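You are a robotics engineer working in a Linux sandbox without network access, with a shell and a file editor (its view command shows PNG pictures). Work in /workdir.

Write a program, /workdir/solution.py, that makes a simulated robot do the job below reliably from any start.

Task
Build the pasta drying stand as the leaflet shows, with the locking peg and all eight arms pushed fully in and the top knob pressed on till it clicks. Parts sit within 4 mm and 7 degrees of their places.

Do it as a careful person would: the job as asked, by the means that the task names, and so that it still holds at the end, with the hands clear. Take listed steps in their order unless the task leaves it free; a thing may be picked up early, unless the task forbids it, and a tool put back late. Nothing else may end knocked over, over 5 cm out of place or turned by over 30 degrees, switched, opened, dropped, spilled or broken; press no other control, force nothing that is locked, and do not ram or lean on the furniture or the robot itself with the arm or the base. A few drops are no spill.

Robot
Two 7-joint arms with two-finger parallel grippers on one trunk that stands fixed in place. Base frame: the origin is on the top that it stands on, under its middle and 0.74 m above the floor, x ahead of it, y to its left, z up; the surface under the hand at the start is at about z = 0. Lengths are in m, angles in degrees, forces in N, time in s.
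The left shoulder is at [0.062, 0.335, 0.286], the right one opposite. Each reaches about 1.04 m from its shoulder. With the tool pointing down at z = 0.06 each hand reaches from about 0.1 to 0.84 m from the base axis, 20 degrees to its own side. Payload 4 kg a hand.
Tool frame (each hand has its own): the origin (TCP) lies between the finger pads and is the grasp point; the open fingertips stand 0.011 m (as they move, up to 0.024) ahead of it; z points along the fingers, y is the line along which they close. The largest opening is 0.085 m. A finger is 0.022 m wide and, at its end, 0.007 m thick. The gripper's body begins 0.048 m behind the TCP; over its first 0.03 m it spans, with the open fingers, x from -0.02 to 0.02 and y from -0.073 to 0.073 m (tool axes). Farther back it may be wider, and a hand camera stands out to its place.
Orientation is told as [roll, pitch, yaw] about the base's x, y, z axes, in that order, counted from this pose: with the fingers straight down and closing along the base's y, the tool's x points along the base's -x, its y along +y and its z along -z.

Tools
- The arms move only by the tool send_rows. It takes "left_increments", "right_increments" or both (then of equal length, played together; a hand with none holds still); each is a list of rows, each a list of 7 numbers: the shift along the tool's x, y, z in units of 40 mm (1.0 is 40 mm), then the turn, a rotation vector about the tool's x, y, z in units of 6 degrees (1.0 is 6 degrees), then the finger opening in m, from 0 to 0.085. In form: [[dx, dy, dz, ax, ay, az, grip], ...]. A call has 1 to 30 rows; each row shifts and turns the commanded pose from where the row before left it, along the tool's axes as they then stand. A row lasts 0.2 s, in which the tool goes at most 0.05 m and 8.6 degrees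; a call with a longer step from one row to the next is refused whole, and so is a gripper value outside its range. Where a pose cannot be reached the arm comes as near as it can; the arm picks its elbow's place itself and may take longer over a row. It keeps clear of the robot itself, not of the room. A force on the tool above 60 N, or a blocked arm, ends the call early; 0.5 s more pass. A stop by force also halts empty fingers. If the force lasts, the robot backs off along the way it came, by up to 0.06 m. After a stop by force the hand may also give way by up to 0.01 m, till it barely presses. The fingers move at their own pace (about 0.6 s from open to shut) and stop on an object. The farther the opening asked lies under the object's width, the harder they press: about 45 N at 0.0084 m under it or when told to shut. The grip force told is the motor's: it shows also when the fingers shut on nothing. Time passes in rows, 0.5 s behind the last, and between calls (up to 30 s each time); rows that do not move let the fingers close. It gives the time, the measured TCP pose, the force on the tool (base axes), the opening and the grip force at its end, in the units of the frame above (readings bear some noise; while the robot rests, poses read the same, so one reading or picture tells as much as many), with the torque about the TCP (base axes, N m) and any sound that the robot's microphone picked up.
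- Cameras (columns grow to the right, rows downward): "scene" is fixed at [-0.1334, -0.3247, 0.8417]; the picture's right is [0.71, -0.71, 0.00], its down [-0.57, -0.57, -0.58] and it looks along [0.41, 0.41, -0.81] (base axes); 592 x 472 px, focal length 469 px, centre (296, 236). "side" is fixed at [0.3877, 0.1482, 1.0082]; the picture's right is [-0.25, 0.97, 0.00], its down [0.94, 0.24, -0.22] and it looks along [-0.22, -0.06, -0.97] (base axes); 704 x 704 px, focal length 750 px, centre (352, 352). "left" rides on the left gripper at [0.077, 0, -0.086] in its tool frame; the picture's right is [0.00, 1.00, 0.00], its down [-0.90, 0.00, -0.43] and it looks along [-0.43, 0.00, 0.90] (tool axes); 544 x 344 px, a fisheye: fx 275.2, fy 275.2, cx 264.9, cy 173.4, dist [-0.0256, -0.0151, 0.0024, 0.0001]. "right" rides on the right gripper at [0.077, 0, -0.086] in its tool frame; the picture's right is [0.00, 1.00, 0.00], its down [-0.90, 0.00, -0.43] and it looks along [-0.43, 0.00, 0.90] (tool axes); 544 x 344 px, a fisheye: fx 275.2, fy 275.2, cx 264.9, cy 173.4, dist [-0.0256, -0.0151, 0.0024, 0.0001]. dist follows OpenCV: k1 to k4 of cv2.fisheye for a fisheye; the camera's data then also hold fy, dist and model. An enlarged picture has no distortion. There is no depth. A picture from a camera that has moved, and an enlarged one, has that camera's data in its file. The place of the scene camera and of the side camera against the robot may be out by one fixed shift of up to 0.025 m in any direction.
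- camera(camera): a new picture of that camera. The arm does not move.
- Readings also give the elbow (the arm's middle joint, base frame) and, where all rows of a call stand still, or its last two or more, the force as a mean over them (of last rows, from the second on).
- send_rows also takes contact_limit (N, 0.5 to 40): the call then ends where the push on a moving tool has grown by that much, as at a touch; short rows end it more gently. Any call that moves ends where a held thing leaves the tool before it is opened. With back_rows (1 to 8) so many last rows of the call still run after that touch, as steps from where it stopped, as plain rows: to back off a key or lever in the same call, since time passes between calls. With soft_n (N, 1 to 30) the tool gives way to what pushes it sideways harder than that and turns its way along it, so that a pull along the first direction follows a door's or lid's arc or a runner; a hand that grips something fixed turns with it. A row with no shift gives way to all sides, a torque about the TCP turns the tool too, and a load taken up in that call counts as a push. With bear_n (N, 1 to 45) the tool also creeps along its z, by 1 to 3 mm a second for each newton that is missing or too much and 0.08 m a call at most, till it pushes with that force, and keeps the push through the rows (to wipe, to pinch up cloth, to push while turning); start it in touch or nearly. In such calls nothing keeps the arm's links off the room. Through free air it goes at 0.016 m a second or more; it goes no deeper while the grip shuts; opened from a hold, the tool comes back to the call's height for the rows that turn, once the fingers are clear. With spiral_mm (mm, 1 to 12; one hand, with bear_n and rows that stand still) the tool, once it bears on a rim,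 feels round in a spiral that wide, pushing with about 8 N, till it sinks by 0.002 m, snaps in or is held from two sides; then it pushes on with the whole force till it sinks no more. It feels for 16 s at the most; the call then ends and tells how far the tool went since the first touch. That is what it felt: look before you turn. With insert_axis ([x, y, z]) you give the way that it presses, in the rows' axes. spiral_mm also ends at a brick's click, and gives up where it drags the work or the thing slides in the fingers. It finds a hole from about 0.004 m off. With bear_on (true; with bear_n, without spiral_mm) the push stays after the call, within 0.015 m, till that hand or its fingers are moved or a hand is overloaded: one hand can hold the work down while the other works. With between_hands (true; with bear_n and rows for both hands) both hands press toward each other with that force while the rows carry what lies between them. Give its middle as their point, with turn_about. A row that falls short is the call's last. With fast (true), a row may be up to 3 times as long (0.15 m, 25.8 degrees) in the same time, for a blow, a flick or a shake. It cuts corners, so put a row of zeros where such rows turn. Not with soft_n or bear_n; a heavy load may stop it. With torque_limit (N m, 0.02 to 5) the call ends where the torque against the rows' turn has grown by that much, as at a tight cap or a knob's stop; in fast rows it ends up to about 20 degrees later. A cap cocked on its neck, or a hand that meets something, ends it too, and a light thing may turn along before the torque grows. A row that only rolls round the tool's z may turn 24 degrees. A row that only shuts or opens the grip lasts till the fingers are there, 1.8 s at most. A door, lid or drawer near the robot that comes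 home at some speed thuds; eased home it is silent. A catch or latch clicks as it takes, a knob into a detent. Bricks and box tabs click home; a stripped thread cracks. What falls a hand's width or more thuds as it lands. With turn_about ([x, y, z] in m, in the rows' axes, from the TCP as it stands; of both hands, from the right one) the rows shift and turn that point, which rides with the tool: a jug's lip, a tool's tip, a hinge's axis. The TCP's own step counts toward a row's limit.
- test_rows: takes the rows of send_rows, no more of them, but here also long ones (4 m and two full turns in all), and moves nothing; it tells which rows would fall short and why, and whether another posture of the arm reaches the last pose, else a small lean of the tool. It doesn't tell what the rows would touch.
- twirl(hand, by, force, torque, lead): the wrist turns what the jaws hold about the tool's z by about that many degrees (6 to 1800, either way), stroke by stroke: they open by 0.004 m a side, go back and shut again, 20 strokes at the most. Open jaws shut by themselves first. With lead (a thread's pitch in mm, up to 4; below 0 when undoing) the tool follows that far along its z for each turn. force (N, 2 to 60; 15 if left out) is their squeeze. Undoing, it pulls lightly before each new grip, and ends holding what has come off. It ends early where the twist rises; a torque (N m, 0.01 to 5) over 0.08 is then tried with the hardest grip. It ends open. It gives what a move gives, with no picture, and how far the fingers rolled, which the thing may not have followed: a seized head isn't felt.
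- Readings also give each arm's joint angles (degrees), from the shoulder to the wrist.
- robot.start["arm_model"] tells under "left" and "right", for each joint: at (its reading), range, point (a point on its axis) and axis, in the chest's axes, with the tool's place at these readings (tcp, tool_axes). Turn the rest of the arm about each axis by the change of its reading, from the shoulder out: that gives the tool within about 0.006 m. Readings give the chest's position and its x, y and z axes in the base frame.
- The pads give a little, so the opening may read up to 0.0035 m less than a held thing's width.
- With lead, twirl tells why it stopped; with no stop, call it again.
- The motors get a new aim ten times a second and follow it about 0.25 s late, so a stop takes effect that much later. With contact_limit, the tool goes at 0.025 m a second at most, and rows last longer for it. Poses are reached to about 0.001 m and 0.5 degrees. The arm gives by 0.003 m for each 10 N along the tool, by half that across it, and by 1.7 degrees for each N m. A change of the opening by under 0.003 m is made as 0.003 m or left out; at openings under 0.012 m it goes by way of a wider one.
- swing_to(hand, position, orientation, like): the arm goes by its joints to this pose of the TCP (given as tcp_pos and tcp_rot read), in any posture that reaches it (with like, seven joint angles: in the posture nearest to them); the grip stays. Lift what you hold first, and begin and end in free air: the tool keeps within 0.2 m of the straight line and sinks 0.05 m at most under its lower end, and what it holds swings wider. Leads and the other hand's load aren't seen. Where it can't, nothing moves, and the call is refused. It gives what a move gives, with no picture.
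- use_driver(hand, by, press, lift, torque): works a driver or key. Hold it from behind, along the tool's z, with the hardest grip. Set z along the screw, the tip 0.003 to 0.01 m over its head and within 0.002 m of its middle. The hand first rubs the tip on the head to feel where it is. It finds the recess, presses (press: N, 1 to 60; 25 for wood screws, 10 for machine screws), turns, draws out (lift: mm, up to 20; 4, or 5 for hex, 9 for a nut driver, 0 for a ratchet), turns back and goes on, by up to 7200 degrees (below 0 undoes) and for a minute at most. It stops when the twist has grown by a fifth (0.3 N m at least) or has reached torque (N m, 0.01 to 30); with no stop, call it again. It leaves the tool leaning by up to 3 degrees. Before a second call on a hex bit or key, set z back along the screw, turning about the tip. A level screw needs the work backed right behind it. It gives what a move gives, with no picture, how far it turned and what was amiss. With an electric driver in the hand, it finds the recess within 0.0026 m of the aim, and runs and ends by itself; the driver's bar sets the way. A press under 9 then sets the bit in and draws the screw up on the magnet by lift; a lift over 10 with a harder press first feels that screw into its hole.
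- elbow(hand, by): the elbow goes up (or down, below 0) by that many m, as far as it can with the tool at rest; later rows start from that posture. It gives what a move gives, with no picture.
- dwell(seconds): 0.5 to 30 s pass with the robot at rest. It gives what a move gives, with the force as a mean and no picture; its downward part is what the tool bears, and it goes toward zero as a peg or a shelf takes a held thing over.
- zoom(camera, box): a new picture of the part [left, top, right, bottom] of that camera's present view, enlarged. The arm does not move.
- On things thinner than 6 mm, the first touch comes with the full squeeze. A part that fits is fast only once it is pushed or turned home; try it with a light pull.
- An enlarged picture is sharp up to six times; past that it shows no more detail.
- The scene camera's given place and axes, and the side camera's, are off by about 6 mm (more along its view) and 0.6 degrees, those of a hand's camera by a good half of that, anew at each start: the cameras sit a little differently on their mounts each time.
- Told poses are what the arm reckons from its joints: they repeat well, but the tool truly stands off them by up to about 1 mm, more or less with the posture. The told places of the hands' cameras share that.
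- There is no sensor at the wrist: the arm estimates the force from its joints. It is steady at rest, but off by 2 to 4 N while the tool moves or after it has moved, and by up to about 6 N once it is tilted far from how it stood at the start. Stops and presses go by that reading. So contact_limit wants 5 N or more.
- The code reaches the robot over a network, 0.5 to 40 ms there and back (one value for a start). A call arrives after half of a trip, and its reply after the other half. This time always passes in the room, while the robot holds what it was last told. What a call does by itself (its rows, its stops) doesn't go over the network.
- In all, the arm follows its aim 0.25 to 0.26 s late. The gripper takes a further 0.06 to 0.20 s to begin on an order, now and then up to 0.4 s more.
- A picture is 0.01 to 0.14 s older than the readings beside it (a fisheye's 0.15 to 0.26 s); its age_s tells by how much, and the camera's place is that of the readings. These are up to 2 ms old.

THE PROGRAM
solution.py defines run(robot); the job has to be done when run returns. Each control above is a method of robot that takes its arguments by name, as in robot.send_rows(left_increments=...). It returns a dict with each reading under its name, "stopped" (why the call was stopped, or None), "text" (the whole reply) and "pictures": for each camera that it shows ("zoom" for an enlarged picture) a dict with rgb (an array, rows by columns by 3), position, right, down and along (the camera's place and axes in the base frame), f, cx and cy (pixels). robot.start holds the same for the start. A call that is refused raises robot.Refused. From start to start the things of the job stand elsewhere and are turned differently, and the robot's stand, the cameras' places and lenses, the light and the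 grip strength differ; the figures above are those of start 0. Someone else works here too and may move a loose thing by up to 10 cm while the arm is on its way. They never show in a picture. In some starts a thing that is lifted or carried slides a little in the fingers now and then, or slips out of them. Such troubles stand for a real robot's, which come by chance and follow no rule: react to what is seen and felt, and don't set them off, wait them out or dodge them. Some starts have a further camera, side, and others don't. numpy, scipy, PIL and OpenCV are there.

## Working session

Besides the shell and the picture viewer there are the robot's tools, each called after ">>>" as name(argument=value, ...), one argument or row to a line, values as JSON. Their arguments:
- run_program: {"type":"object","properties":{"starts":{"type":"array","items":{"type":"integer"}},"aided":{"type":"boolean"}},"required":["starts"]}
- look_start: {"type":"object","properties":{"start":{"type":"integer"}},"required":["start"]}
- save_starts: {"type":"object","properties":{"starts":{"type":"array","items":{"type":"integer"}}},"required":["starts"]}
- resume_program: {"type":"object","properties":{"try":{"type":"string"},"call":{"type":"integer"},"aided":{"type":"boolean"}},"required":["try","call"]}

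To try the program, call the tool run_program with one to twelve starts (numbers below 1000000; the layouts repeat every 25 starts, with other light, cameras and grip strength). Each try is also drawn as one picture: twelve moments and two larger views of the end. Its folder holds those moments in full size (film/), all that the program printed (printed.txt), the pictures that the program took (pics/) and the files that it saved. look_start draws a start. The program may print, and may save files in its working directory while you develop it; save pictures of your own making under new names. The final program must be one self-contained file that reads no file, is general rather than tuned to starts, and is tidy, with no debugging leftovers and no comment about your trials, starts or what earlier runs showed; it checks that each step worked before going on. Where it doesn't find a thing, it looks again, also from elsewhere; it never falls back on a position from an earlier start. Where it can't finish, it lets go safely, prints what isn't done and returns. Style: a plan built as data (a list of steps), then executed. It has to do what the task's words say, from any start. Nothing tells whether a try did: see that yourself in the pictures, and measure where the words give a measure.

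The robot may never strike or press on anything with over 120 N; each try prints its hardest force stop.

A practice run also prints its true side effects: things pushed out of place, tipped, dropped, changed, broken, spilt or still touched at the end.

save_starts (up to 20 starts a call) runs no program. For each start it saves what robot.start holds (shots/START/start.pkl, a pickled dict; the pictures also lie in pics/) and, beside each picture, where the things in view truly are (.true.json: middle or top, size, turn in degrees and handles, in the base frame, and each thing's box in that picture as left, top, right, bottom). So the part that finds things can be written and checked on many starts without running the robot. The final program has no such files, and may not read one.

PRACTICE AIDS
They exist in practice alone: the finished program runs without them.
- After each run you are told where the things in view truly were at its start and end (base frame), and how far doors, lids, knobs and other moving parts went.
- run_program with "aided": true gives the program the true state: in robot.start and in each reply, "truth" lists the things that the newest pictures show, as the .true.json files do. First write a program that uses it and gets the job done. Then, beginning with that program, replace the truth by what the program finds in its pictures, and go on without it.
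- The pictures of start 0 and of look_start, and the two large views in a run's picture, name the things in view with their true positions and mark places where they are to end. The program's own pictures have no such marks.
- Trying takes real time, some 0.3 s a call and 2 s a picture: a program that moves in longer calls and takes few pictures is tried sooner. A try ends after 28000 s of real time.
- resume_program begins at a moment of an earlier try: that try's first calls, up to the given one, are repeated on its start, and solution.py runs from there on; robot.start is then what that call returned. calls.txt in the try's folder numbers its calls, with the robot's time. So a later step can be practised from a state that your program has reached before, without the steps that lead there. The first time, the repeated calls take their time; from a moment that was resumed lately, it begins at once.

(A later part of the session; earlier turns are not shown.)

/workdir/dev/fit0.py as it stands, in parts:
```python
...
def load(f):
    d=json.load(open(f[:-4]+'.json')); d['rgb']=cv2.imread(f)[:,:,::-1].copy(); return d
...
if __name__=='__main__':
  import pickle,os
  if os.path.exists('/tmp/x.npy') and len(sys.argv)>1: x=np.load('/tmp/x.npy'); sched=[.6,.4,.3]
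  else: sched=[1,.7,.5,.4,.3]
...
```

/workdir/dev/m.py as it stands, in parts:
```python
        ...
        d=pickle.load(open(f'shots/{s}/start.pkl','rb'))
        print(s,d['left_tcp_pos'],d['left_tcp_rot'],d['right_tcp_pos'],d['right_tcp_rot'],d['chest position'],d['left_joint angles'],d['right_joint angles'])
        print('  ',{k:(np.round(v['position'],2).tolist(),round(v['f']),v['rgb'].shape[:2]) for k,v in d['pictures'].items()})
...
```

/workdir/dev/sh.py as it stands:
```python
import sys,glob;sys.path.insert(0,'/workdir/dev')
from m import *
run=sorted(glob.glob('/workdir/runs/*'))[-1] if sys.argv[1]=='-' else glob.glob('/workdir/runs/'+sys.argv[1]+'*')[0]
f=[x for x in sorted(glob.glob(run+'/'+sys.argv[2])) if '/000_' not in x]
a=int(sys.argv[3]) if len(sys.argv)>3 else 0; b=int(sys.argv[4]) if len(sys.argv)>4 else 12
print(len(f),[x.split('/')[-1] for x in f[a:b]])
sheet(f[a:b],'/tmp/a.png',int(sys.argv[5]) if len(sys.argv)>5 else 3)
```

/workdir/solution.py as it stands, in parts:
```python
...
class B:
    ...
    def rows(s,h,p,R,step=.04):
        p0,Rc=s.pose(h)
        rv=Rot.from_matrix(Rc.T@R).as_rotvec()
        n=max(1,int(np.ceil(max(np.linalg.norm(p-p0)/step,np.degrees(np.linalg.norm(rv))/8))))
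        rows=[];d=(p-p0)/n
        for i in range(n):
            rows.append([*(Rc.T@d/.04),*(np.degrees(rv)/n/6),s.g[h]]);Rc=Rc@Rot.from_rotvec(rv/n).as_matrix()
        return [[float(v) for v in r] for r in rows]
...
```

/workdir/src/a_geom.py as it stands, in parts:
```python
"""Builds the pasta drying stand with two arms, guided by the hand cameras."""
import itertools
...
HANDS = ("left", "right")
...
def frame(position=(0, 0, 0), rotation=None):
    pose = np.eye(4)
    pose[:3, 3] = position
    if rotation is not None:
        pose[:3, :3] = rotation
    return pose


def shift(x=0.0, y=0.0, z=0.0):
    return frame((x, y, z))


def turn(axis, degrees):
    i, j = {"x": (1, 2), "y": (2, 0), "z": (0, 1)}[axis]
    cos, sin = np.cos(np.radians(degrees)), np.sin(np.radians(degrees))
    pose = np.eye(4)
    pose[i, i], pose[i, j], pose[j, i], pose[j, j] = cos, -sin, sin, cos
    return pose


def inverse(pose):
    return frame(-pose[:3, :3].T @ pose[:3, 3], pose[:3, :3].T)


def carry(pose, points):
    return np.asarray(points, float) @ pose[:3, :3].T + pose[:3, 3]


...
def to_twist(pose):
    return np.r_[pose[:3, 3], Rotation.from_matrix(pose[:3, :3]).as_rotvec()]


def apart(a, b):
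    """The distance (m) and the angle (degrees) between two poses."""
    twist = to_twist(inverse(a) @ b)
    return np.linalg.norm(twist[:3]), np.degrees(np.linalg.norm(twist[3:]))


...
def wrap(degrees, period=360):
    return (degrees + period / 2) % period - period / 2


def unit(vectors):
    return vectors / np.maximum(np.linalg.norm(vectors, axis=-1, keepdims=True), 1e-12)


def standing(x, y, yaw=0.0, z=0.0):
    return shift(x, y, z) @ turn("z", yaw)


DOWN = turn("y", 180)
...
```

View /tmp/a.png

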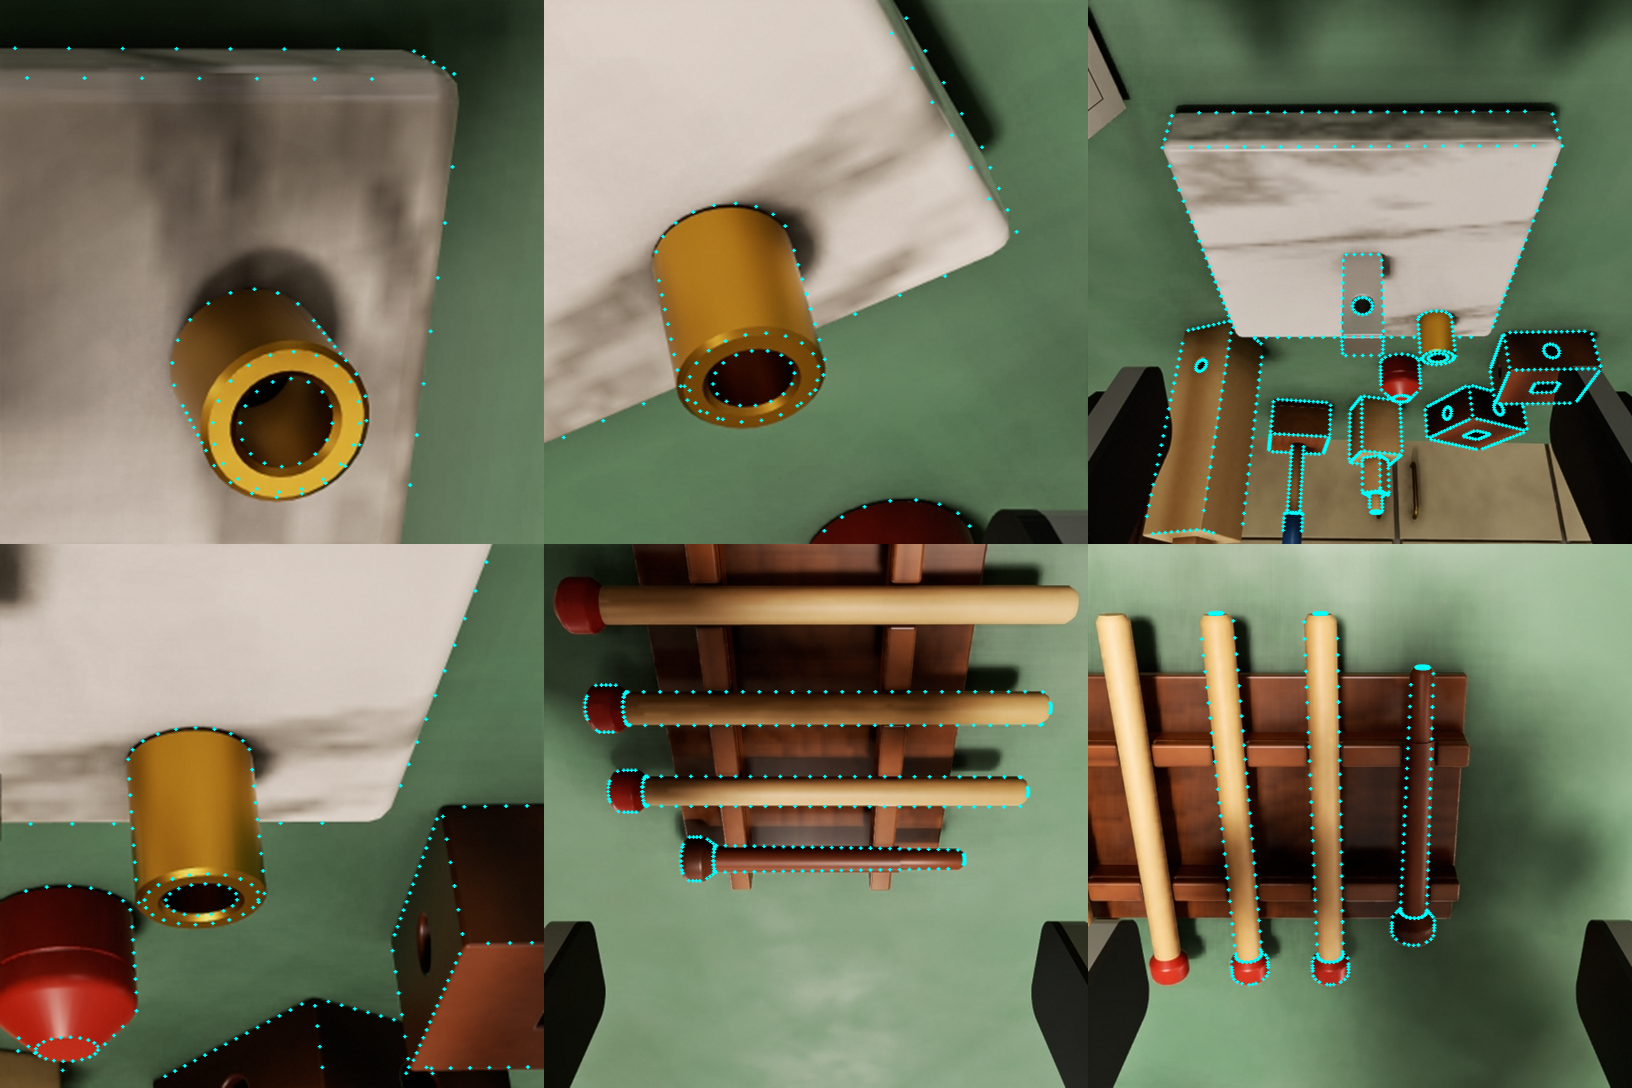

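```bash
cd /workdir; cat > dev/mini2.py <<'E'

class B:
    def __init__(s,robot):
        s.r=robot; s.last=robot.start
        s.g={h:(.085 if robot.start[h+'_finger_force']<5 else 0.0) for h in HANDS}
        s.cmd={h:s.pose(h) for h in HANDS}
    def pose(s,h): return frame(s.last[h+'_tcp_pos'],Rotation.from_euler('xyz',s.last[h+'_tcp_rot'],degrees=True).as_matrix())@DOWN
    def note(s,h,tag=''):
        l=s.last
        print(tag,h[0],l['time_s'],l[h+'_tcp_pos'],l[h+'_tcp_rot'],'F',l[h+'_wrist_force'],'T',l[h+'_ft_torque'],'op',l[h+'_opening'],l[h+'_finger_force'],'|',l['stopped'] or '',[x for x in l['text'].split('\n') if not x.startswith(('left_','right_','chest','time_s','stopped','left joints','right joints'))] or '')
    def truth(s,*names):
        r=s.r.camera(camera='side')
        for t in r['truth']:
            if any(n in t['name'] for n in names) and (t['centre'][1]>-.08): print('    ',t['name'],t['centre'],t['yaw'],t['tilt'],t['foot_top_z'])
    def go(s,h,T,g=None,step=0.04,**kw):
        if g is not None: s.g[h]=g
        A=s.cmd[h]; rv=Rotation.from_matrix(A[:3,:3].T@T[:3,:3]).as_rotvec(); d=T[:3,3]-A[:3,3]
        n=max(1,int(np.ceil(max(np.linalg.norm(d)/step,np.degrees(np.linalg.norm(rv))/8)))); rows=[];Rc=A[:3,:3]
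        for i in range(n):
            rows.append([float(v) for v in [*(Rc.T@d/n/.04),*(np.degrees(rv)/n/6),s.g[h]]]);Rc=Rc@Rotation.from_rotvec(rv/n).as_matrix()
        for i in range(0,n,30):
            s.last=s.r.send_rows(**{h+'_increments':rows[i:i+30]},**kw)
            if s.last['stopped']: break
        s.cmd[h]=T
        if s.last['stopped'] or apart(s.pose(h),T)[0]>.006:
            s.note(h,'STOP/SHORT'); s.cmd[h]=s.pose(h)
    def by(s,h,v,**kw): s.go(h,frame(v)@s.cmd[h],**kw)
    def still(s,h,n=3,g=None,**kw):
        if g is not None: s.g[h]=g
        s.last=s.r.send_rows(**{h+'_increments':[[0,0,0,0,0,0,s.g[h]]]*n},**kw)
        if kw: s.cmd[h]=s.pose(h)
    def fine(s,h,T):
        s.go(h,shift(z=.003)@T); s.still(h,2); e=s.cmd[h]@inverse(s.pose(h)); s.go(h,e@T); s.still(h,2); print('   fine',(s.pose(h)[:3,3]-T[:3,3]).round(4),round(apart(s.pose(h),T)[1],2))
    def zoom(s,h,t,size):
        C=s.pose(h)@frame([.077,0,-.086],np.array([[0,1,0],[-.9029,0,-.4298],[-.4298,0,.9029]]).T); v=carry(inverse(C),t); th=np.arctan2(np.hypot(v[0],v[1]),v[2]); k=275.2*th/max(np.hypot(v[0],v[1]),1e-9)
        u,w=264.9+k*v[0],173.4+k*v[1]; hw=hh=275*size/np.linalg.norm(v)/2
        return s.r.zoom(camera=h,box=[int(max(0,u-hw)),int(max(0,w-hh)),int(min(544,u+hw)),int(min(344,w+hh))])
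BASE=standing(.3551,.1039,-86.3)
PD=pointing_down
E
cat src/a_geom.py dev/mini2.py > solution.py; cat >> solution.py <<'E'
def run(robot):
    b=B(robot); h='left'
    b.go(h,PD([.394,.36,.26],86),g=.04)
    b.go(h,PD([.3945,.36,.112],86)); b.still(h,5,0); b.note(h,'grip')
    b.by(h,[0,0,.08],step=.01); b.note(h,'lifted'); robot.camera(camera=h)
    cup=carry(BASE,[-.052,-.04,.048])
    b.go(h,PD([*cup[:2],.192],86)); b.fine(h,PD(cup+[0,0,.106+.004],86)); b.zoom(h,cup,.04)
    b.by(h,[0,0,-.035],step=.003,contact_limit=6); b.note(h,'down'); b.zoom(h,cup,.04)
    b.still(h,3,bear_n=12,spiral_mm=3); b.note(h,'spiral')
    b.still(h,3,.04); b.note(h,'open'); b.by(h,[0,0,.14]); b.note(h,'up'); b.truth('wand','base')
    # tall post
    y=-64+180
    b.go(h,PD([.4415,.228,.28],y),g=.05); b.go(h,PD([.4415,.228,.155],y)); b.still(h,5,0); b.note(h,'grip')
    b.by(h,[0,0,.09],step=.02); b.note(h,'lifted'); robot.camera(camera=h)
    y=-86.3+180
    b.go(h,PD([.3551,.1039,.245],y)); b.fine(h,PD([.3551,.1039,.155+.068+.004],y)); b.zoom(h,[.3551,.1039,.068],.08)
    b.by(h,[0,0,-.055],step=.003,contact_limit=6); b.note(h,'down')
    b.still(h,3,bear_n=15,spiral_mm=3); b.note(h,'spiral')
    b.still(h,3,.05); b.note(h,'open'); b.by(h,[0,0,.1]); b.note(h,'up'); b.truth('tall','base')
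    b.go(h,PD([.36,.33,.3],90))
    h='right'
    peg=standing(.32,-.336,28,.0207)
    G=peg@shift(-.009)@turn('y',-30)@DOWN@shift(z=-.018)
    b.go(h,shift(z=.15)@G,g=.028); b.go(h,G,step=.02); b.note(h,'at peg'); robot.camera(camera=h); b.still(h,5,0); b.note(h,'grip')
    b.by(h,[0,0,.06],step=.01); robot.camera(camera=h); print(b.last['right_joint angles'])
    T=BASE@shift(.019+.052+.004,0,.053)@turn('z',180)@inverse(peg)@G
    b.go(h,frame(BASE[:3,0]*.04+[0,0,.04])@T); print(b.last['right_joint angles']); b.fine(h,T); b.zoom(h,carry(BASE,[.019,0,.053]),.05)
    b.by(h,-BASE[:3,0]*.045,step=.003,contact_limit=6); b.note(h,'in'); b.zoom(h,carry(BASE,[.019,0,.053]),.05); b.truth('peg','base')
    ax=[float(v) for v in b.cmd[h][:3,:3].T@-BASE[:3,0]]
    b.still(h,3,bear_n=10,spiral_mm=3,insert_axis=ax); b.note(h,'spiral'); b.zoom(h,carry(BASE,[.019,0,.053]),.05); b.truth('peg','base')
E
sed -i 's/^"""Builds/"""Builds/' solution.py
```

```text
(no output)
```

>>> run_program(
  starts=[1],
  aided=true,
)

```text
start 1: the program ran to its end; ended at 94 s after 52 calls; force stops 0; side effects: none; picture: runs/007_start1/film.png
truly, at the start (base frame, m): marble base middle [0.355, 0.104, 0.034], turned -86.0 degrees; tall post middle [0.441, 0.228, 0.087], turned -63.0 degrees; locking peg middle [0.32, -0.336, 0.021], turned -152.0 degrees; square hub middle [0.223, 0.235, 0.014], turned -85.0 degrees; drying arm middle [0.198, -0.111, 0.021], turned -152.0 degrees; drying arm middle [0.213, -0.139, 0.021], turned -152.0 degrees; drying arm middle [0.228, -0.168, 0.021], turned -152.0 degrees; drying arm middle [0.243, -0.196, 0.021], turned -152.0 degrees; square hub middle [0.247, 0.333, 0.014], turned -118.0 degrees; drying arm middle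 [0.258, -0.224, 0.021], turned -152.0 degrees; drying arm middle [0.273, -0.252, 0.021], turned -152.0 degrees; drying arm middle [0.288, -0.281, 0.021], turned -152.0 degrees; drying arm middle [0.303, -0.309, 0.021], turned -152.0 degrees; short post middle [0.33, 0.343, 0.043], turned -105.0 degrees; noodle wand middle [0.394, 0.36, 0.062], turned -96.0 degrees; top knob middle [0.318, 0.259, 0.014], turned -80.0 degrees
truly, at the end (base frame, m): marble base middle [0.355, 0.112, 0.034], turned -86.0 degrees; tall post middle [0.455, 0.224, 0.087], turned -64.0 degrees; locking peg middle [0.32, -0.336, 0.021], turned -152.0 degrees; square hub middle [0.223, 0.235, 0.014], turned -85.0 degrees; drying arm middle [0.198, -0.111, 0.021], turned -152.0 degrees; drying arm middle [0.213, -0.139, 0.021], turned -152.0 degrees; drying arm middle [0.228, -0.168, 0.021], turned -152.0 degrees; drying arm middle [0.243, -0.196, 0.021], turned -152.0 degrees; square hub middle [0.247, 0.333, 0.014], turned -118.0 degrees; drying arm middle [0.258, -0.224, 0.021], turned -152.0 degrees; drying arm middle [0.273, -0.252, 0.021], turned -152.0 degrees; drying arm middle [0.288, -0.281, 0.021], turned -152.0 degrees; drying arm middle [0.303, -0.309, 0.021], turned -152.0 degrees; short post middle [0.33, 0.343, 0.043], turned -105.0 degrees; noodle wand middle [0.312, 0.162, 0.08], turned -94.0 degrees; top knob middle [0.318, 0.259, 0.014], turned -80.0 degrees
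 left the tool; the commanded pose is now the measured one 
lifted l 43.8 [0.4409, 0.2282, 0.2254] [-0.5, 0.2, 115.8] F [1.3, -2.9, -2.2] T [0.43, 0.29, -0.01] op 0.0 21.6 | stopped in row 5 (left hand): the held thing left the tool; the commanded pose is now the measured one 
   fine [ 0.0002 -0.0001  0.    ] 0.37
down l 53.0 [0.3549, 0.104, 0.1719] [0.3, -0.1, 93.4] F [1.8, -0.2, 1.6] T [0.02, 0.27, 0.07] op 0.0 21.7 |  
spiral l 65.5 [0.355, 0.1038, 0.092] [0.3, -0.1, 93.4] F [-0.9, -1.9, 2.6] T [0.22, -0.01, -0.02] op 0.0 21.4 |  
open l 67.0 [0.3551, 0.104, 0.0911] [0.2, -0.1, 93.4] F [0.0, -1.4, 0.9] T [0.11, 0.0, -0.04] op 0.05 0.1 |  
up l 68.3 [0.3545, 0.1045, 0.1917] [0.2, 0.0, 93.4] F [2.0, -1.5, -0.1] T [0.14, 0.34, 0.01] op 0.05 0.1 |  
     marble base [0.355, 0.104, 0.034] -86.0 0 [0.0, 0.068]
     tall post [0.455, 0.224, 0.087] -64.0 0 [0.0, 0.173]
STOP/SHORT r 72.9 [0.3183, -0.3354, 0.1948] [0.7, -27.8, 25.6] F [0.8, -1.2, 0.1] T [0.07, 0.2, 0.21] op 0.0288 0.0 |  ['right hand out of reach, approached as far as the arm can: row 7 (row 7: joint 4, 7 at its end (1 is at the shoulder); short by 0.019 m and 3.0 degrees)']
STOP/SHORT r 73.6 [0.3187, -0.3363, 0.1935] [0.7, -27.7, 25.7] F [0.4, 0.4, -0.1] T [-0.13, 0.18, 0.15] op 0.0288 0.1 |  ['right hand out of reach, approached as far as the arm can: row 1 (row 1: joint 4, 7 at its end (1 is at the shoulder); short by 0.018 m and 0.0 degrees)']
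at peg r 73.6 [0.3187, -0.3363, 0.1935] [0.7, -27.7, 25.7] F [0.4, 0.4, -0.1] T [-0.13, 0.18, 0.15] op 0.0288 0.1 |  ['right hand out of reach, approached as far as the arm can: row 1 (row 1: joint 4, 7 at its end (1 is at the shoulder); short by 0.018 m and 0.0 degrees)']
grip r 75.6 [0.3187, -0.3363, 0.1935] [0.7, -27.7, 25.7] F [0.4, 0.4, -0.1] T [-0.14, 0.17, 0.16] op 0.0 23.5 |  
[-109.4, 43.2, -129.6, 136.4, 39.1, 49.7, 165.4]
[-21.9, 68.0, -86.3, 122.3, 75.3, 45.7, 175.0]
   fine [-0.0001  0.      0.0006] 0.14
in r 87.0 [0.3585, 0.0563, 0.0688] [0.1, -29.9, 93.7] F [-1.6, -0.8, 0.3] T [-0.04, -0.21, -0.13] op 0.0 23.8 |  
     marble base [0.355, 0.104, 0.034] -86.0 0 [0.0, 0.068]
spiral r 93.6 [0.3575, 0.0812, 0.0716] [0.0, -28.9, 93.6] F [-1.8, -0.8, 0.9] T [0.1, -0.13, 0.15] op 0.0 23.3 | stopped in row 3 (right hand): it sank and bears again, or is held from two sides; the commanded pose is now the measured one ['the right tool went since the first touch: [0.0004, 0.0069, 0.0029]']
     marble base [0.355, 0.112, 0.034] -86.0 0 [0.0, 0.068]
```

```bash
cd /workdir; head -n 14 runs/007*/printed.txt | cut -c1-330;  python3 dev/sh.py - 'pics/*[tm].png' 0 6
```

```text
grip l 5.9 [0.3945, 0.3598, 0.1127] [0.0, -0.1, 86.0] F [0.1, -0.3, -1.5] T [0.02, -0.03, -0.1] op 0.0147 28.7 |  
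lifted l 8.0 [0.3944, 0.3601, 0.1925] [0.0, -0.1, 86.0] F [1.0, -1.5, -1.9] T [0.2, 0.14, -0.11] op 0.0147 29.1 |  
   fine [-0.0001 -0.0003 -0.0005] 0.1
STOP/SHORT l 16.9 [0.3119, 0.1531, 0.1305] [0.0, -0.1, 86.0] F [1.1, -0.8, 1.0] T [0.07, 0.3, 0.17] op 0.0147 28.3 | stopped in row 12 (left hand): the force on the tool changed by as much as was asked; the commanded pose now lies on the row's line, as far along as the tool got 
down l 16.9 [0.3119, 0.1531, 0.1305] [0.0, -0.1, 86.0] F [1.1, -0.8, 1.0] T [0.07, 0.3, 0.17] op 0.0147 28.3 | stopped in row 12 (left hand): the force on the tool changed by as much as was asked; the commanded pose now lies on the row's line, as far along as the tool got 
spiral l 33.8 [0.3133, 0.1544, 0.1293] [0.5, 0.3, 86.2] F [-3.7, -4.0, 8.6] T [0.22, 0.35, -0.03] op 0.0147 29.1 |  ['the left tool went since the first touch: [0.0014, 0.0014, -0.0013]']
open l 36.3 [0.3134, 0.1541, 0.1292] [0.0, 0.4, 86.2] F [-0.2, -1.0, -0.2] T [0.06, 0.05, 0.03] op 0.0403 0.0 |  
up l 37.6 [0.3128, 0.1551, 0.2665] [-0.1, 0.4, 86.2] F [1.2, -1.4, -3.0] T [0.17, 0.23, 0.03] op 0.0403 0.1 |  
     marble base [0.355, 0.104, 0.034] -86.0 0 [0.0, 0.068]
     noodle wand [0.313, 0.154, 0.08] -95.0 1 [0.024, 0.136]
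grip l 42.4 [0.4416, 0.2287, 0.1527] [-0.4, 0.1, 115.7] F [1.9, -1.4, -0.2] T [0.02, 0.35, -0.1] op 0.016 28.5 |  
STOP/SHORT l 43.8 [0.4409, 0.2282, 0.2254] [-0.5, 0.2, 115.8] F [1.3, -2.9, -2.2] T [0.43, 0.29, -0.01] op 0.0 21.6 | stopped in row 5 (left hand): the held thing left the tool; the commanded pose is now the measured one 
lifted l 43.8 [0.4409, 0.2282, 0.2254] [-0.5, 0.2, 115.8] F [1.3, -2.9, -2.2] T [0.43, 0.29, -0.01] op 0.0 21.6 | stopped in row 5 (left hand): the held thing left the tool; the commanded pose is now the measured one 
   fine [ 0.0002 -0.0001  0.    ] 0.37
10 ['006_left.png', '013_zoom.png', '016_zoom.png', '027_left.png', '034_zoom.png', '046_right.png']
```

View /tmp/a.png

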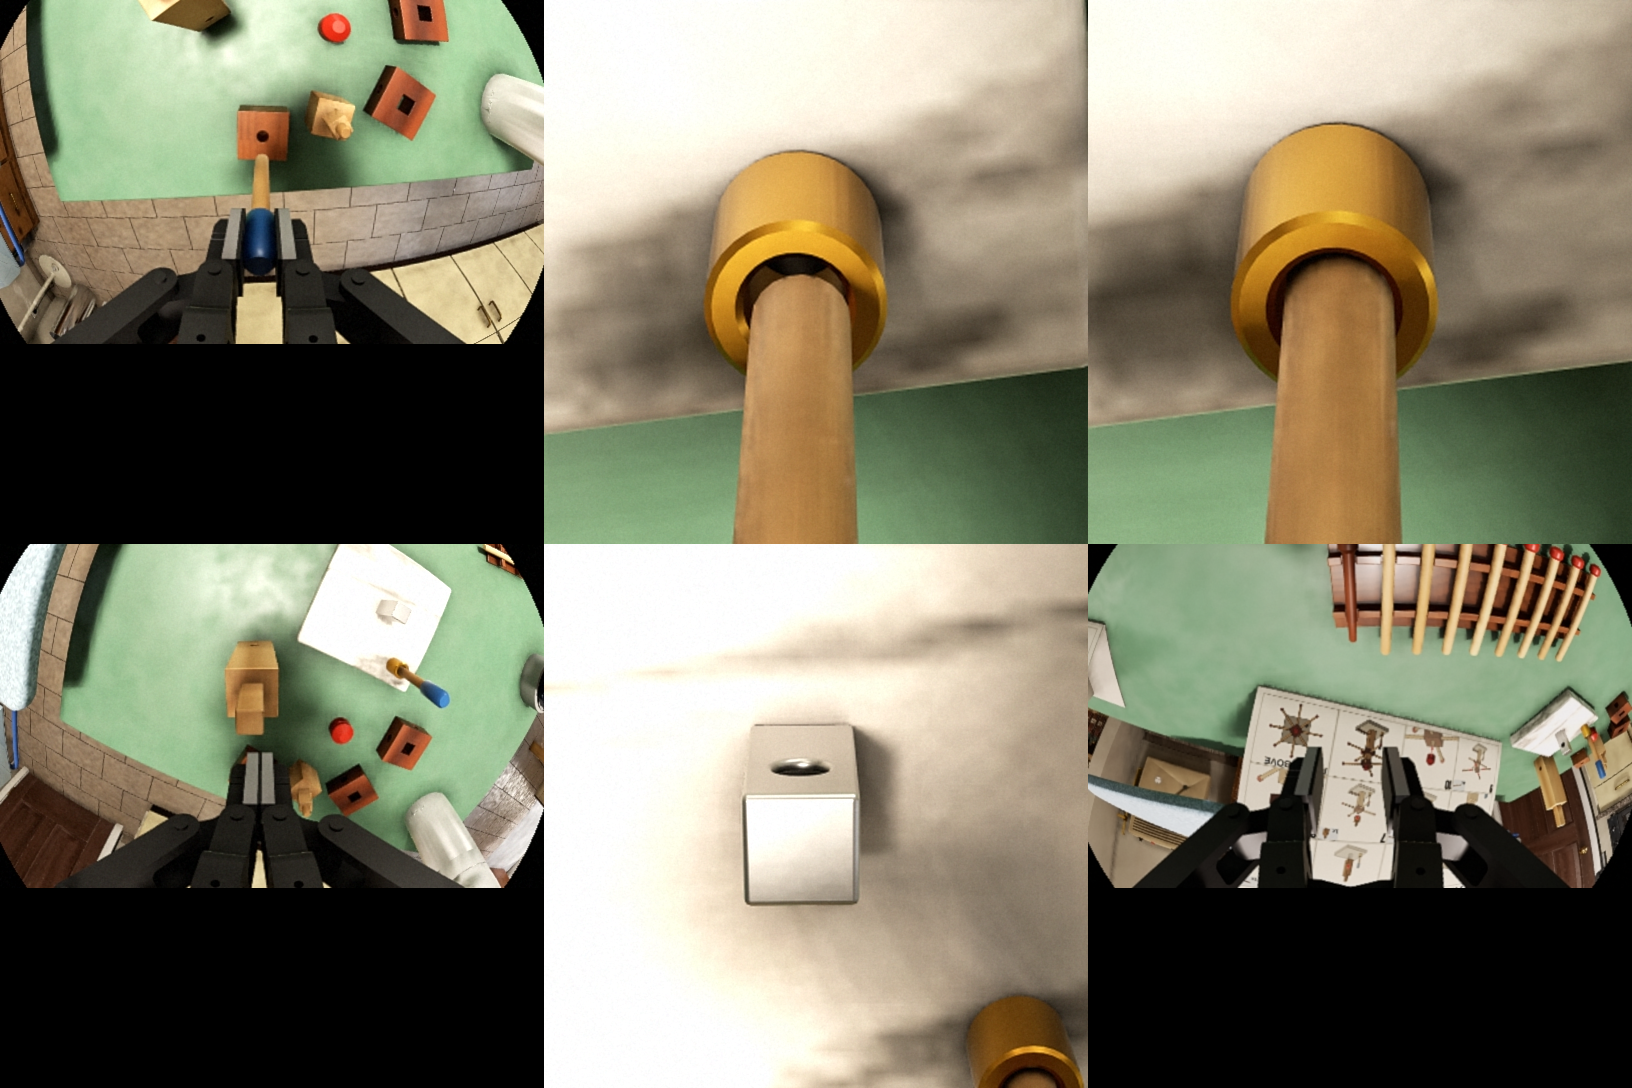

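```bash
cd /workdir; cat > src/d_chain.py <<'E'


# ---------------------------------------------------------------- arm kinematics

class Chain:
    """One arm's joints. Postures are in degrees; solved ones have the elbow on top."""

    def __init__(self, model, chest):
        self.at = np.array(model["at"])
        self.range = np.array(model["range"])
        self.points = carry(chest, model["point"])
        self.axes = unit(np.array(model["axis"]) @ chest[:3, :3].T)
        self.tool = chest @ frame(model["tcp"], np.array(model["tool_axes"]).T)

    def forward(self, posture):
        """The tool's pose, and a point and the axis of each joint."""
        rotation, offset = np.eye(3), np.zeros(3)
        points, axes = np.empty((7, 3)), np.empty((7, 3))
        for k, angle in enumerate(np.radians(posture - self.at)):
            points[k], axes[k] = rotation @ self.points[k] + offset, rotation @ self.axes[k]
            rotation = rotation @ cv2.Rodrigues(self.axes[k] * angle)[0]
            offset = points[k] - rotation @ self.points[k]
        return frame(offset, rotation) @ self.tool, points, axes

    def solve(self, pose):
        """The posture for a tool pose, or None where the arm cannot stretch so far."""
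        wrist = carry(pose, (0, 0, -0.31)) - self.points[1]
        if not 0.15 < np.linalg.norm(wrist) < 0.725:
            return None
        azimuth = np.degrees(np.arctan2(wrist[1], wrist[0]))
        posture = np.array([azimuth * self.axes[0, 2], 30, 0, 90, 0, 60, 0.0])
        tool, _, axes = self.forward(posture)
        posture[6] = np.degrees(np.arctan2(np.cross(tool[:3, 1], pose[:3, 1]) @ axes[6], tool[:3, 1] @ pose[:3, 1]))
        free = [0, 1, 3, 4, 5, 6]
        for _ in range(25):
            tool, points, axes = self.forward(posture)
            error = np.r_[pose[:3, 3] - tool[:3, 3], 0.3 * cv2.Rodrigues(pose[:3, :3] @ tool[:3, :3].T)[0].ravel()]
            if np.abs(error).max() < 1e-4:
                return wrap(posture)
            jacobian = np.c_[np.cross(axes, tool[:3, 3] - points), 0.3 * axes][free]
            step = np.degrees(np.linalg.solve(jacobian @ jacobian.T + 1e-5 * np.eye(6), jacobian @ error))
            posture[free] += step * min(1, 30 / np.abs(step).max())
        return None

    def margin(self, posture):
        """Degrees left to the nearest joint limit, or to a straight elbow or wrist."""
        if posture is None:
            return -90.0
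        room = np.minimum(posture - self.range[:, 0], self.range[:, 1] - posture)
        return min(room[:6].min(), posture[3] - 20, posture[5] - 10)
E
cat >> dev/mini2.py <<'E'
def travel(b,h,T,model):
    ch=model[h]; q0=ch.solve(b.cmd[h]); q1=ch.solve(T); q0[6]=b.last[h+'_joint angles'][6]+wrap(q0[6]-b.last[h+'_joint angles'][6])
    n=max(1,int(max(np.abs(q1-q0).max()/7,np.linalg.norm(T[:3,3]-b.cmd[h][:3,3])/.03,abs(np.abs(q1-q0)[[0,6]].sum())/7))+1)
    W=[b.cmd[h]]+[ch.forward(q0+(q1-q0)*k/n)[0] for k in range(1,n)]+[T]
    rows=[]
    for A,C in zip(W,W[1:]):
        t=to_twist(inverse(A)@C); rows.append([*map(float,t[:3]/.04),*map(float,np.degrees(t[3:])/6),b.g[h]])
    for i in range(0,n,30):
        b.last=b.r.send_rows(**{h+'_increments':rows[i:i+30]})
        if b.last['stopped']: break
    b.cmd[h]=T; print('   travel',q1.round(),b.last[h+'_joint angles'],b.last[h+'_elbow'][2])
    if b.last['stopped'] or apart(b.pose(h),T)[0]>.006: b.note(h,'STOP/SHORT'); b.cmd[h]=b.pose(h)
import pickle
def chains():
    st=pickle.load(open('/workdir/shots/1/start.pkl','rb')); return {h:Chain(st['arm_model'][h],frame(st['chest position'],np.array(st['chest axes']).T)) for h in HANDS}
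E
python3 - <<'E'
import pickle
st=pickle.load(open('/workdir/shots/1/start.pkl','rb'))
s=open('/workdir/dev/mini2.py').read()
s=s.replace("import pickle\n","ST=%r\n"%{k:st[k] for k in('arm_model','chest position','chest axes')}).replace("st=pickle.load(open('/workdir/shots/1/start.pkl','rb'))","st=ST")
open('/workdir/dev/mini2.py','w').write(s)
E
cat src/a_geom.py src/d_chain.py dev/mini2.py > dev/lib.py; cp dev/lib.py solution.py; cat >> solution.py <<'E'
def run(robot):
    b=B(robot); h='left'; M=chains()
    y=-64+180
    travel(b,h,PD([.4415,.228,.28],y),M); b.go(h,PD([.4415,.228,.155],y),g=.05); b.still(h,5,0); b.note(h,'grip')
    b.by(h,[0,0,.09],step=.02); b.note(h,'lifted'); robot.camera(camera=h)
    y=-86.3+180
    b.go(h,PD([.3551,.1039,.245],y)); b.fine(h,PD([.3551,.1039,.155+.068+.004],y)); b.zoom(h,[.3551,.1039,.068],.08)
    b.by(h,[0,0,-.055],step=.003,contact_limit=6); b.note(h,'down')
    b.still(h,3,bear_n=15); b.note(h,'bear')
    b.still(h,3,.05); b.by(h,[0,0,.1]); b.truth('tall','base')
    travel(b,h,PD([.36,.33,.3],90),M)
    h='right'
    peg=standing(.32,-.336,28,.0207)
    G=peg@shift(-.009)@turn('y',-5)@DOWN@shift(z=-.016)
    b.g[h]=.028; travel(b,h,shift(z=.1)@G,M); b.go(h,G,step=.02); b.note(h,'at peg'); robot.camera(camera=h); b.still(h,5,0); b.note(h,'grip')
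    b.by(h,[0,0,.08],step=.01); robot.camera(camera=h)
    T=BASE@shift(.019+.052+.004,0,.053)@turn('z',180)@inverse(peg)@G
    travel(b,h,frame(BASE[:3,0]*.08+[0,0,.06])@T,M); b.fine(h,T); b.zoom(h,carry(BASE,[.019,0,.053]),.05)
    for i in range(4):
        b.by(h,-BASE[:3,0]*.005,step=.002,contact_limit=5); b.still(h,2); b.note(h,'in')
    b.zoom(h,carry(BASE,[.019,0,.053]),.05); b.truth('peg','base')
E
```

```text
(no output)
```

>>> run_program(
  starts=[1],
  aided=true,
)

```text
start 1: the program ran to its end; ended at 56 s after 40 calls; force stops 0; side effects: none; picture: runs/008_start1/film.png
truly, at the start (base frame, m): marble base middle [0.355, 0.104, 0.034], turned -86.0 degrees; tall post middle [0.441, 0.228, 0.087], turned -63.0 degrees; locking peg middle [0.32, -0.336, 0.021], turned -152.0 degrees; square hub middle [0.223, 0.235, 0.014], turned -85.0 degrees; drying arm middle [0.198, -0.111, 0.021], turned -152.0 degrees; drying arm middle [0.213, -0.139, 0.021], turned -152.0 degrees; drying arm middle [0.228, -0.168, 0.021], turned -152.0 degrees; drying arm middle [0.243, -0.196, 0.021], turned -152.0 degrees; square hub middle [0.247, 0.333, 0.014], turned -118.0 degrees; drying arm middle [0.258, -0.224, 0.021], turned -152.0 degrees; drying arm middle [0.273, -0.252, 0.021], turned -152.0 degrees; drying arm middle [0.288, -0.281, 0.021], turned -152.0 degrees; drying arm middle [0.303, -0.309, 0.021], turned -152.0 degrees; short post middle [0.33, 0.343, 0.043], turned -105.0 degrees; noodle wand middle [0.394, 0.36, 0.062], turned -96.0 degrees; top knob middle [0.318, 0.259, 0.014], turned -80.0 degrees
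truly, at the end (base frame, m): marble base middle [0.355, 0.104, 0.034], turned -86.0 degrees; tall post middle [0.438, 0.231, 0.087], turned -65.0 degrees; locking peg middle [0.321, -0.337, 0.021], turned -152.0 degrees; square hub middle [0.223, 0.235, 0.014], turned -85.0 degrees; drying arm middle [0.198, -0.111, 0.021], turned -152.0 degrees; drying arm middle [0.213, -0.139, 0.021], turned -152.0 degrees; drying arm middle [0.228, -0.168, 0.021], turned -152.0 degrees; drying arm middle [0.243, -0.196, 0.021], turned -152.0 degrees; square hub middle [0.247, 0.333, 0.014], turned -118.0 degrees; drying arm middle [0.258, -0.224, 0.021], turned -152.0 degrees; drying arm middle [0.273, -0.252, 0.021], turned -152.0 degrees; drying arm middle [0.288, -0.281, 0.021], turned -152.0 degrees; drying arm middle [0.303, -0.309, 0.021], turned -152.0 degrees; short post middle [0.33, 0.343, 0.043], turned -105.0 degrees; noodle wand middle [0.394, 0.36, 0.062], turned -96.0 degrees; top knob middle [0.318, 0.259, 0.014], turned -80.0 degrees
1, 115.8] F [0.5, -0.8, -1.7] T [0.11, 0.08, 0.07] op 0.0 23.5 | stopped in row 5 (left hand): the held thing left the tool; the commanded pose is now the measured one 
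lifted l 9.0 [0.4414, 0.2282, 0.2323] [-0.3, 0.1, 115.8] F [0.5, -0.8, -1.7] T [0.11, 0.08, 0.07] op 0.0 23.5 | stopped in row 5 (left hand): the held thing left the tool; the commanded pose is now the measured one 
   fine [0.     0.     0.0004] 0.24
down l 18.2 [0.3557, 0.1039, 0.1717] [0.1, -0.1, 93.4] F [-1.5, -1.0, 2.1] T [0.0, -0.22, 0.05] op 0.0 23.4 |  
bear l 19.3 [0.3557, 0.1037, 0.1618] [0.1, -0.1, 93.5] F [1.1, -1.1, 1.9] T [0.09, 0.12, -0.01] op 0.0 23.8 |  
     marble base [0.355, 0.104, 0.034] -86.0 0 [0.0, 0.068]
     tall post [0.438, 0.231, 0.087] -65.0 0 [0.0, 0.173]
   travel [ -0.   0.   0. 108.   0.  72.  90.] [-11.0, 0.0, -10.4, 108.1, -0.1, 71.4, 90.4] 0.7069
   travel [  -6.    7.    0.  139.   -6.   31. -141.] [2.5, 6.4, 9.1, 139.0, -7.2, 30.7, -139.4] 0.704
STOP/SHORT r 38.4 [0.3123, -0.341, 0.0468] [0.0, -4.9, 28.2] F [-1.4, 0.8, 0.0] T [-0.15, -0.31, -0.04] op 0.0279 0.1 |  ['right hand out of reach, approached as far as the arm can: row 5 (row 5: joint 4, 7 at its end (1 is at the shoulder); short by 0.011 m and 0.0 degrees)']
at peg r 38.4 [0.3123, -0.341, 0.0468] [0.0, -4.9, 28.2] F [-1.4, 0.8, 0.0] T [-0.15, -0.31, -0.04] op 0.0279 0.1 |  ['right hand out of reach, approached as far as the arm can: row 5 (row 5: joint 4, 7 at its end (1 is at the shoulder); short by 0.011 m and 0.0 degrees)']
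grip r 40.3 [0.3127, -0.3408, 0.0498] [-0.1, -4.8, 28.2] F [-0.9, 1.8, 8.7] T [-0.26, -0.03, -0.12] op 0.0 19.2 |  
STOP/SHORT r 41.2 [0.3117, -0.3406, 0.0704] [-0.1, -4.9, 28.2] F [-0.2, 0.2, 0.8] T [-0.11, -0.07, -0.02] op 0.0 23.1 | stopped in row 3 (right hand): the held thing left the tool; the commanded pose is now the measured one 
   travel [  38.   25.    0.  112.   -6.   40. -120.] [12.8, 29.9, -35.2, 111.1, 19.2, 42.2, -144.1] 0.6529
   fine [-0.0006  0.0004 -0.    ] 0.14
in r 49.8 [0.3599, 0.024, 0.0694] [0.1, -5.1, 93.7] F [1.0, 0.7, -0.7] T [-0.11, 0.29, 0.08] op 0.0 22.9 |  
in r 51.9 [0.36, 0.0286, 0.0693] [0.1, -5.1, 93.7] F [-1.4, 0.3, -0.1] T [0.03, -0.02, 0.1] op 0.0 22.9 |  
in r 53.9 [0.3591, 0.0339, 0.0698] [0.1, -5.1, 93.7] F [0.7, 0.9, 0.1] T [-0.06, 0.22, 0.11] op 0.0 23.3 |  
in r 56.0 [0.3585, 0.0391, 0.069] [0.1, -5.1, 93.7] F [0.7, 0.1, -1.0] T [-0.05, 0.29, 0.11] op 0.0 22.7 |  
     marble base [0.355, 0.104, 0.034] -86.0 0 [0.0, 0.068]
```

```bash
cd /workdir; head -n 3 runs/008*/printed.txt | cut -c1-330; cat runs/008*/calls.txt | head -8; ls runs/008*/film;  python3 dev/sh.py - 'film/*.png' 0 3
```

```text
   travel [15. 14.  0. 96.  0. 70. 49.] [3.1, 14.3, -15.1, 95.6, 4.1, 70.5, 45.1] 0.6939
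grip l 7.8 [0.4412, 0.2278, 0.155] [-0.1, 0.0, 115.8] F [0.2, -2.2, -0.1] T [0.16, 0.07, -0.01] op 0.016 28.7 |  
STOP/SHORT l 9.0 [0.4414, 0.2282, 0.2323] [-0.3, 0.1, 115.8] F [0.5, -0.8, -1.7] T [0.11, 0.08, 0.07] op 0.0 23.5 | stopped in row 5 (left hand): the held thing left the tool; the commanded pose is now the measured one 
1 4.0 s send_rows
2 5.4 s send_rows
3 7.8 s send_rows
4 9.0 s send_rows
5 9.0 s camera
6 10.5 s send_rows
7 11.2 s send_rows
8 12.2 s send_rows
00_0s.png
01_5s.png
02_11s.png
03_18s.png
04_25s.png
05_32s.png
06_32s.png
07_38s.png
08_44s.png
09_49s.png
10_54s.png
11_56s.png
12 ['00_0s.png', '01_5s.png', '02_11s.png']
```

View /tmp/a.png

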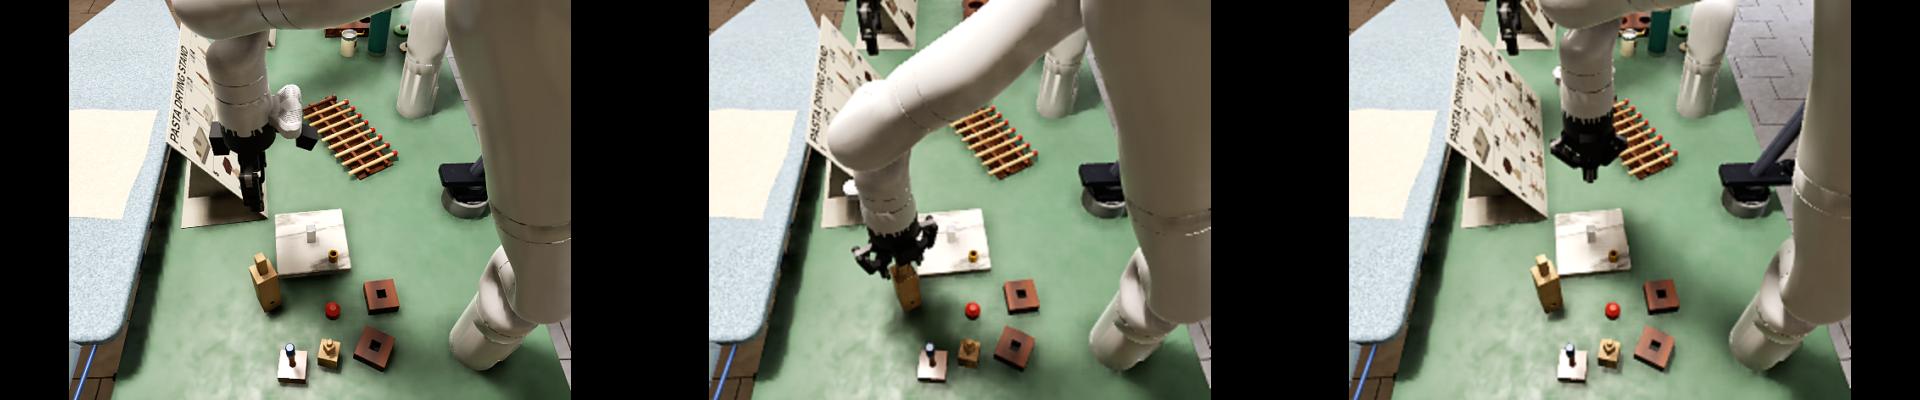

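```bash
cd /workdir; cat >> dev/lib.py <<'E'
def where(b,name,k=0):
    for cam in('side','scene'):
        t=[t for t in b.r.camera(camera=cam)['truth'] if name in t['name']]
        if len(t)>k: return t[k]
E
cp dev/lib.py solution.py; cat >> solution.py <<'E'
def run(robot):
    b=B(robot); h='left'; M=chains()
    P=[.4415,.228]; y=-64+180
    for k in range(3):
        b.g[h]=.05; travel(b,h,PD([*P,.28],y),M); b.go(h,PD([*P,.155],y),g=.05); b.still(h,5,0)
        for i in range(9):
            b.by(h,[0,0,.01],step=.005)
            if b.last[h+'_opening']<.01: print('lost at',i); break
        else: break
        t=where(b,'tall'); P=t['centre'][:2]; y=t['yaw']+180; print(t)
    y=-86.3+180
    b.go(h,PD([.3551,.1039,.245],y)); b.fine(h,PD([.3551,.1039,.155+.068+.004],y)); b.zoom(h,[.3551,.1039,.068],.08)
    b.by(h,[0,0,-.055],step=.003,contact_limit=6); b.note(h,'down')
    b.still(h,3,bear_n=15,spiral_mm=3); b.note(h,'bear')
    b.still(h,3,.05); b.by(h,[0,0,.1]); b.truth('tall','base')
    travel(b,h,PD([.36,.33,.3],90),M)
    h='right'
    peg=standing(.32,-.336,28,.0207)
    G=peg@shift(-.009)@turn('y',5)@DOWN@shift(z=-.016)
    b.g[h]=.028; travel(b,h,shift(z=.1)@G,M); b.go(h,G,step=.02); robot.camera(camera=h); b.still(h,5,0); b.note(h,'grip')
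    b.by(h,[0,0,.08],step=.01); robot.camera(camera=h)
    T=BASE@shift(.019+.052+.004,0,.053)@turn('z',180)@turn('x',30)@inverse(peg)@G
    travel(b,h,frame(BASE[:3,0]*.08+[0,0,.06])@T,M); b.fine(h,T); b.zoom(h,carry(BASE,[.019,0,.053]),.05)
    for i in range(4):
        b.by(h,-BASE[:3,0]*.005,step=.002,contact_limit=5); b.still(h,2); b.note(h,'in')
    b.zoom(h,carry(BASE,[.019,0,.053]),.05); b.truth('peg','base')
E
```

```text
(no output)
```

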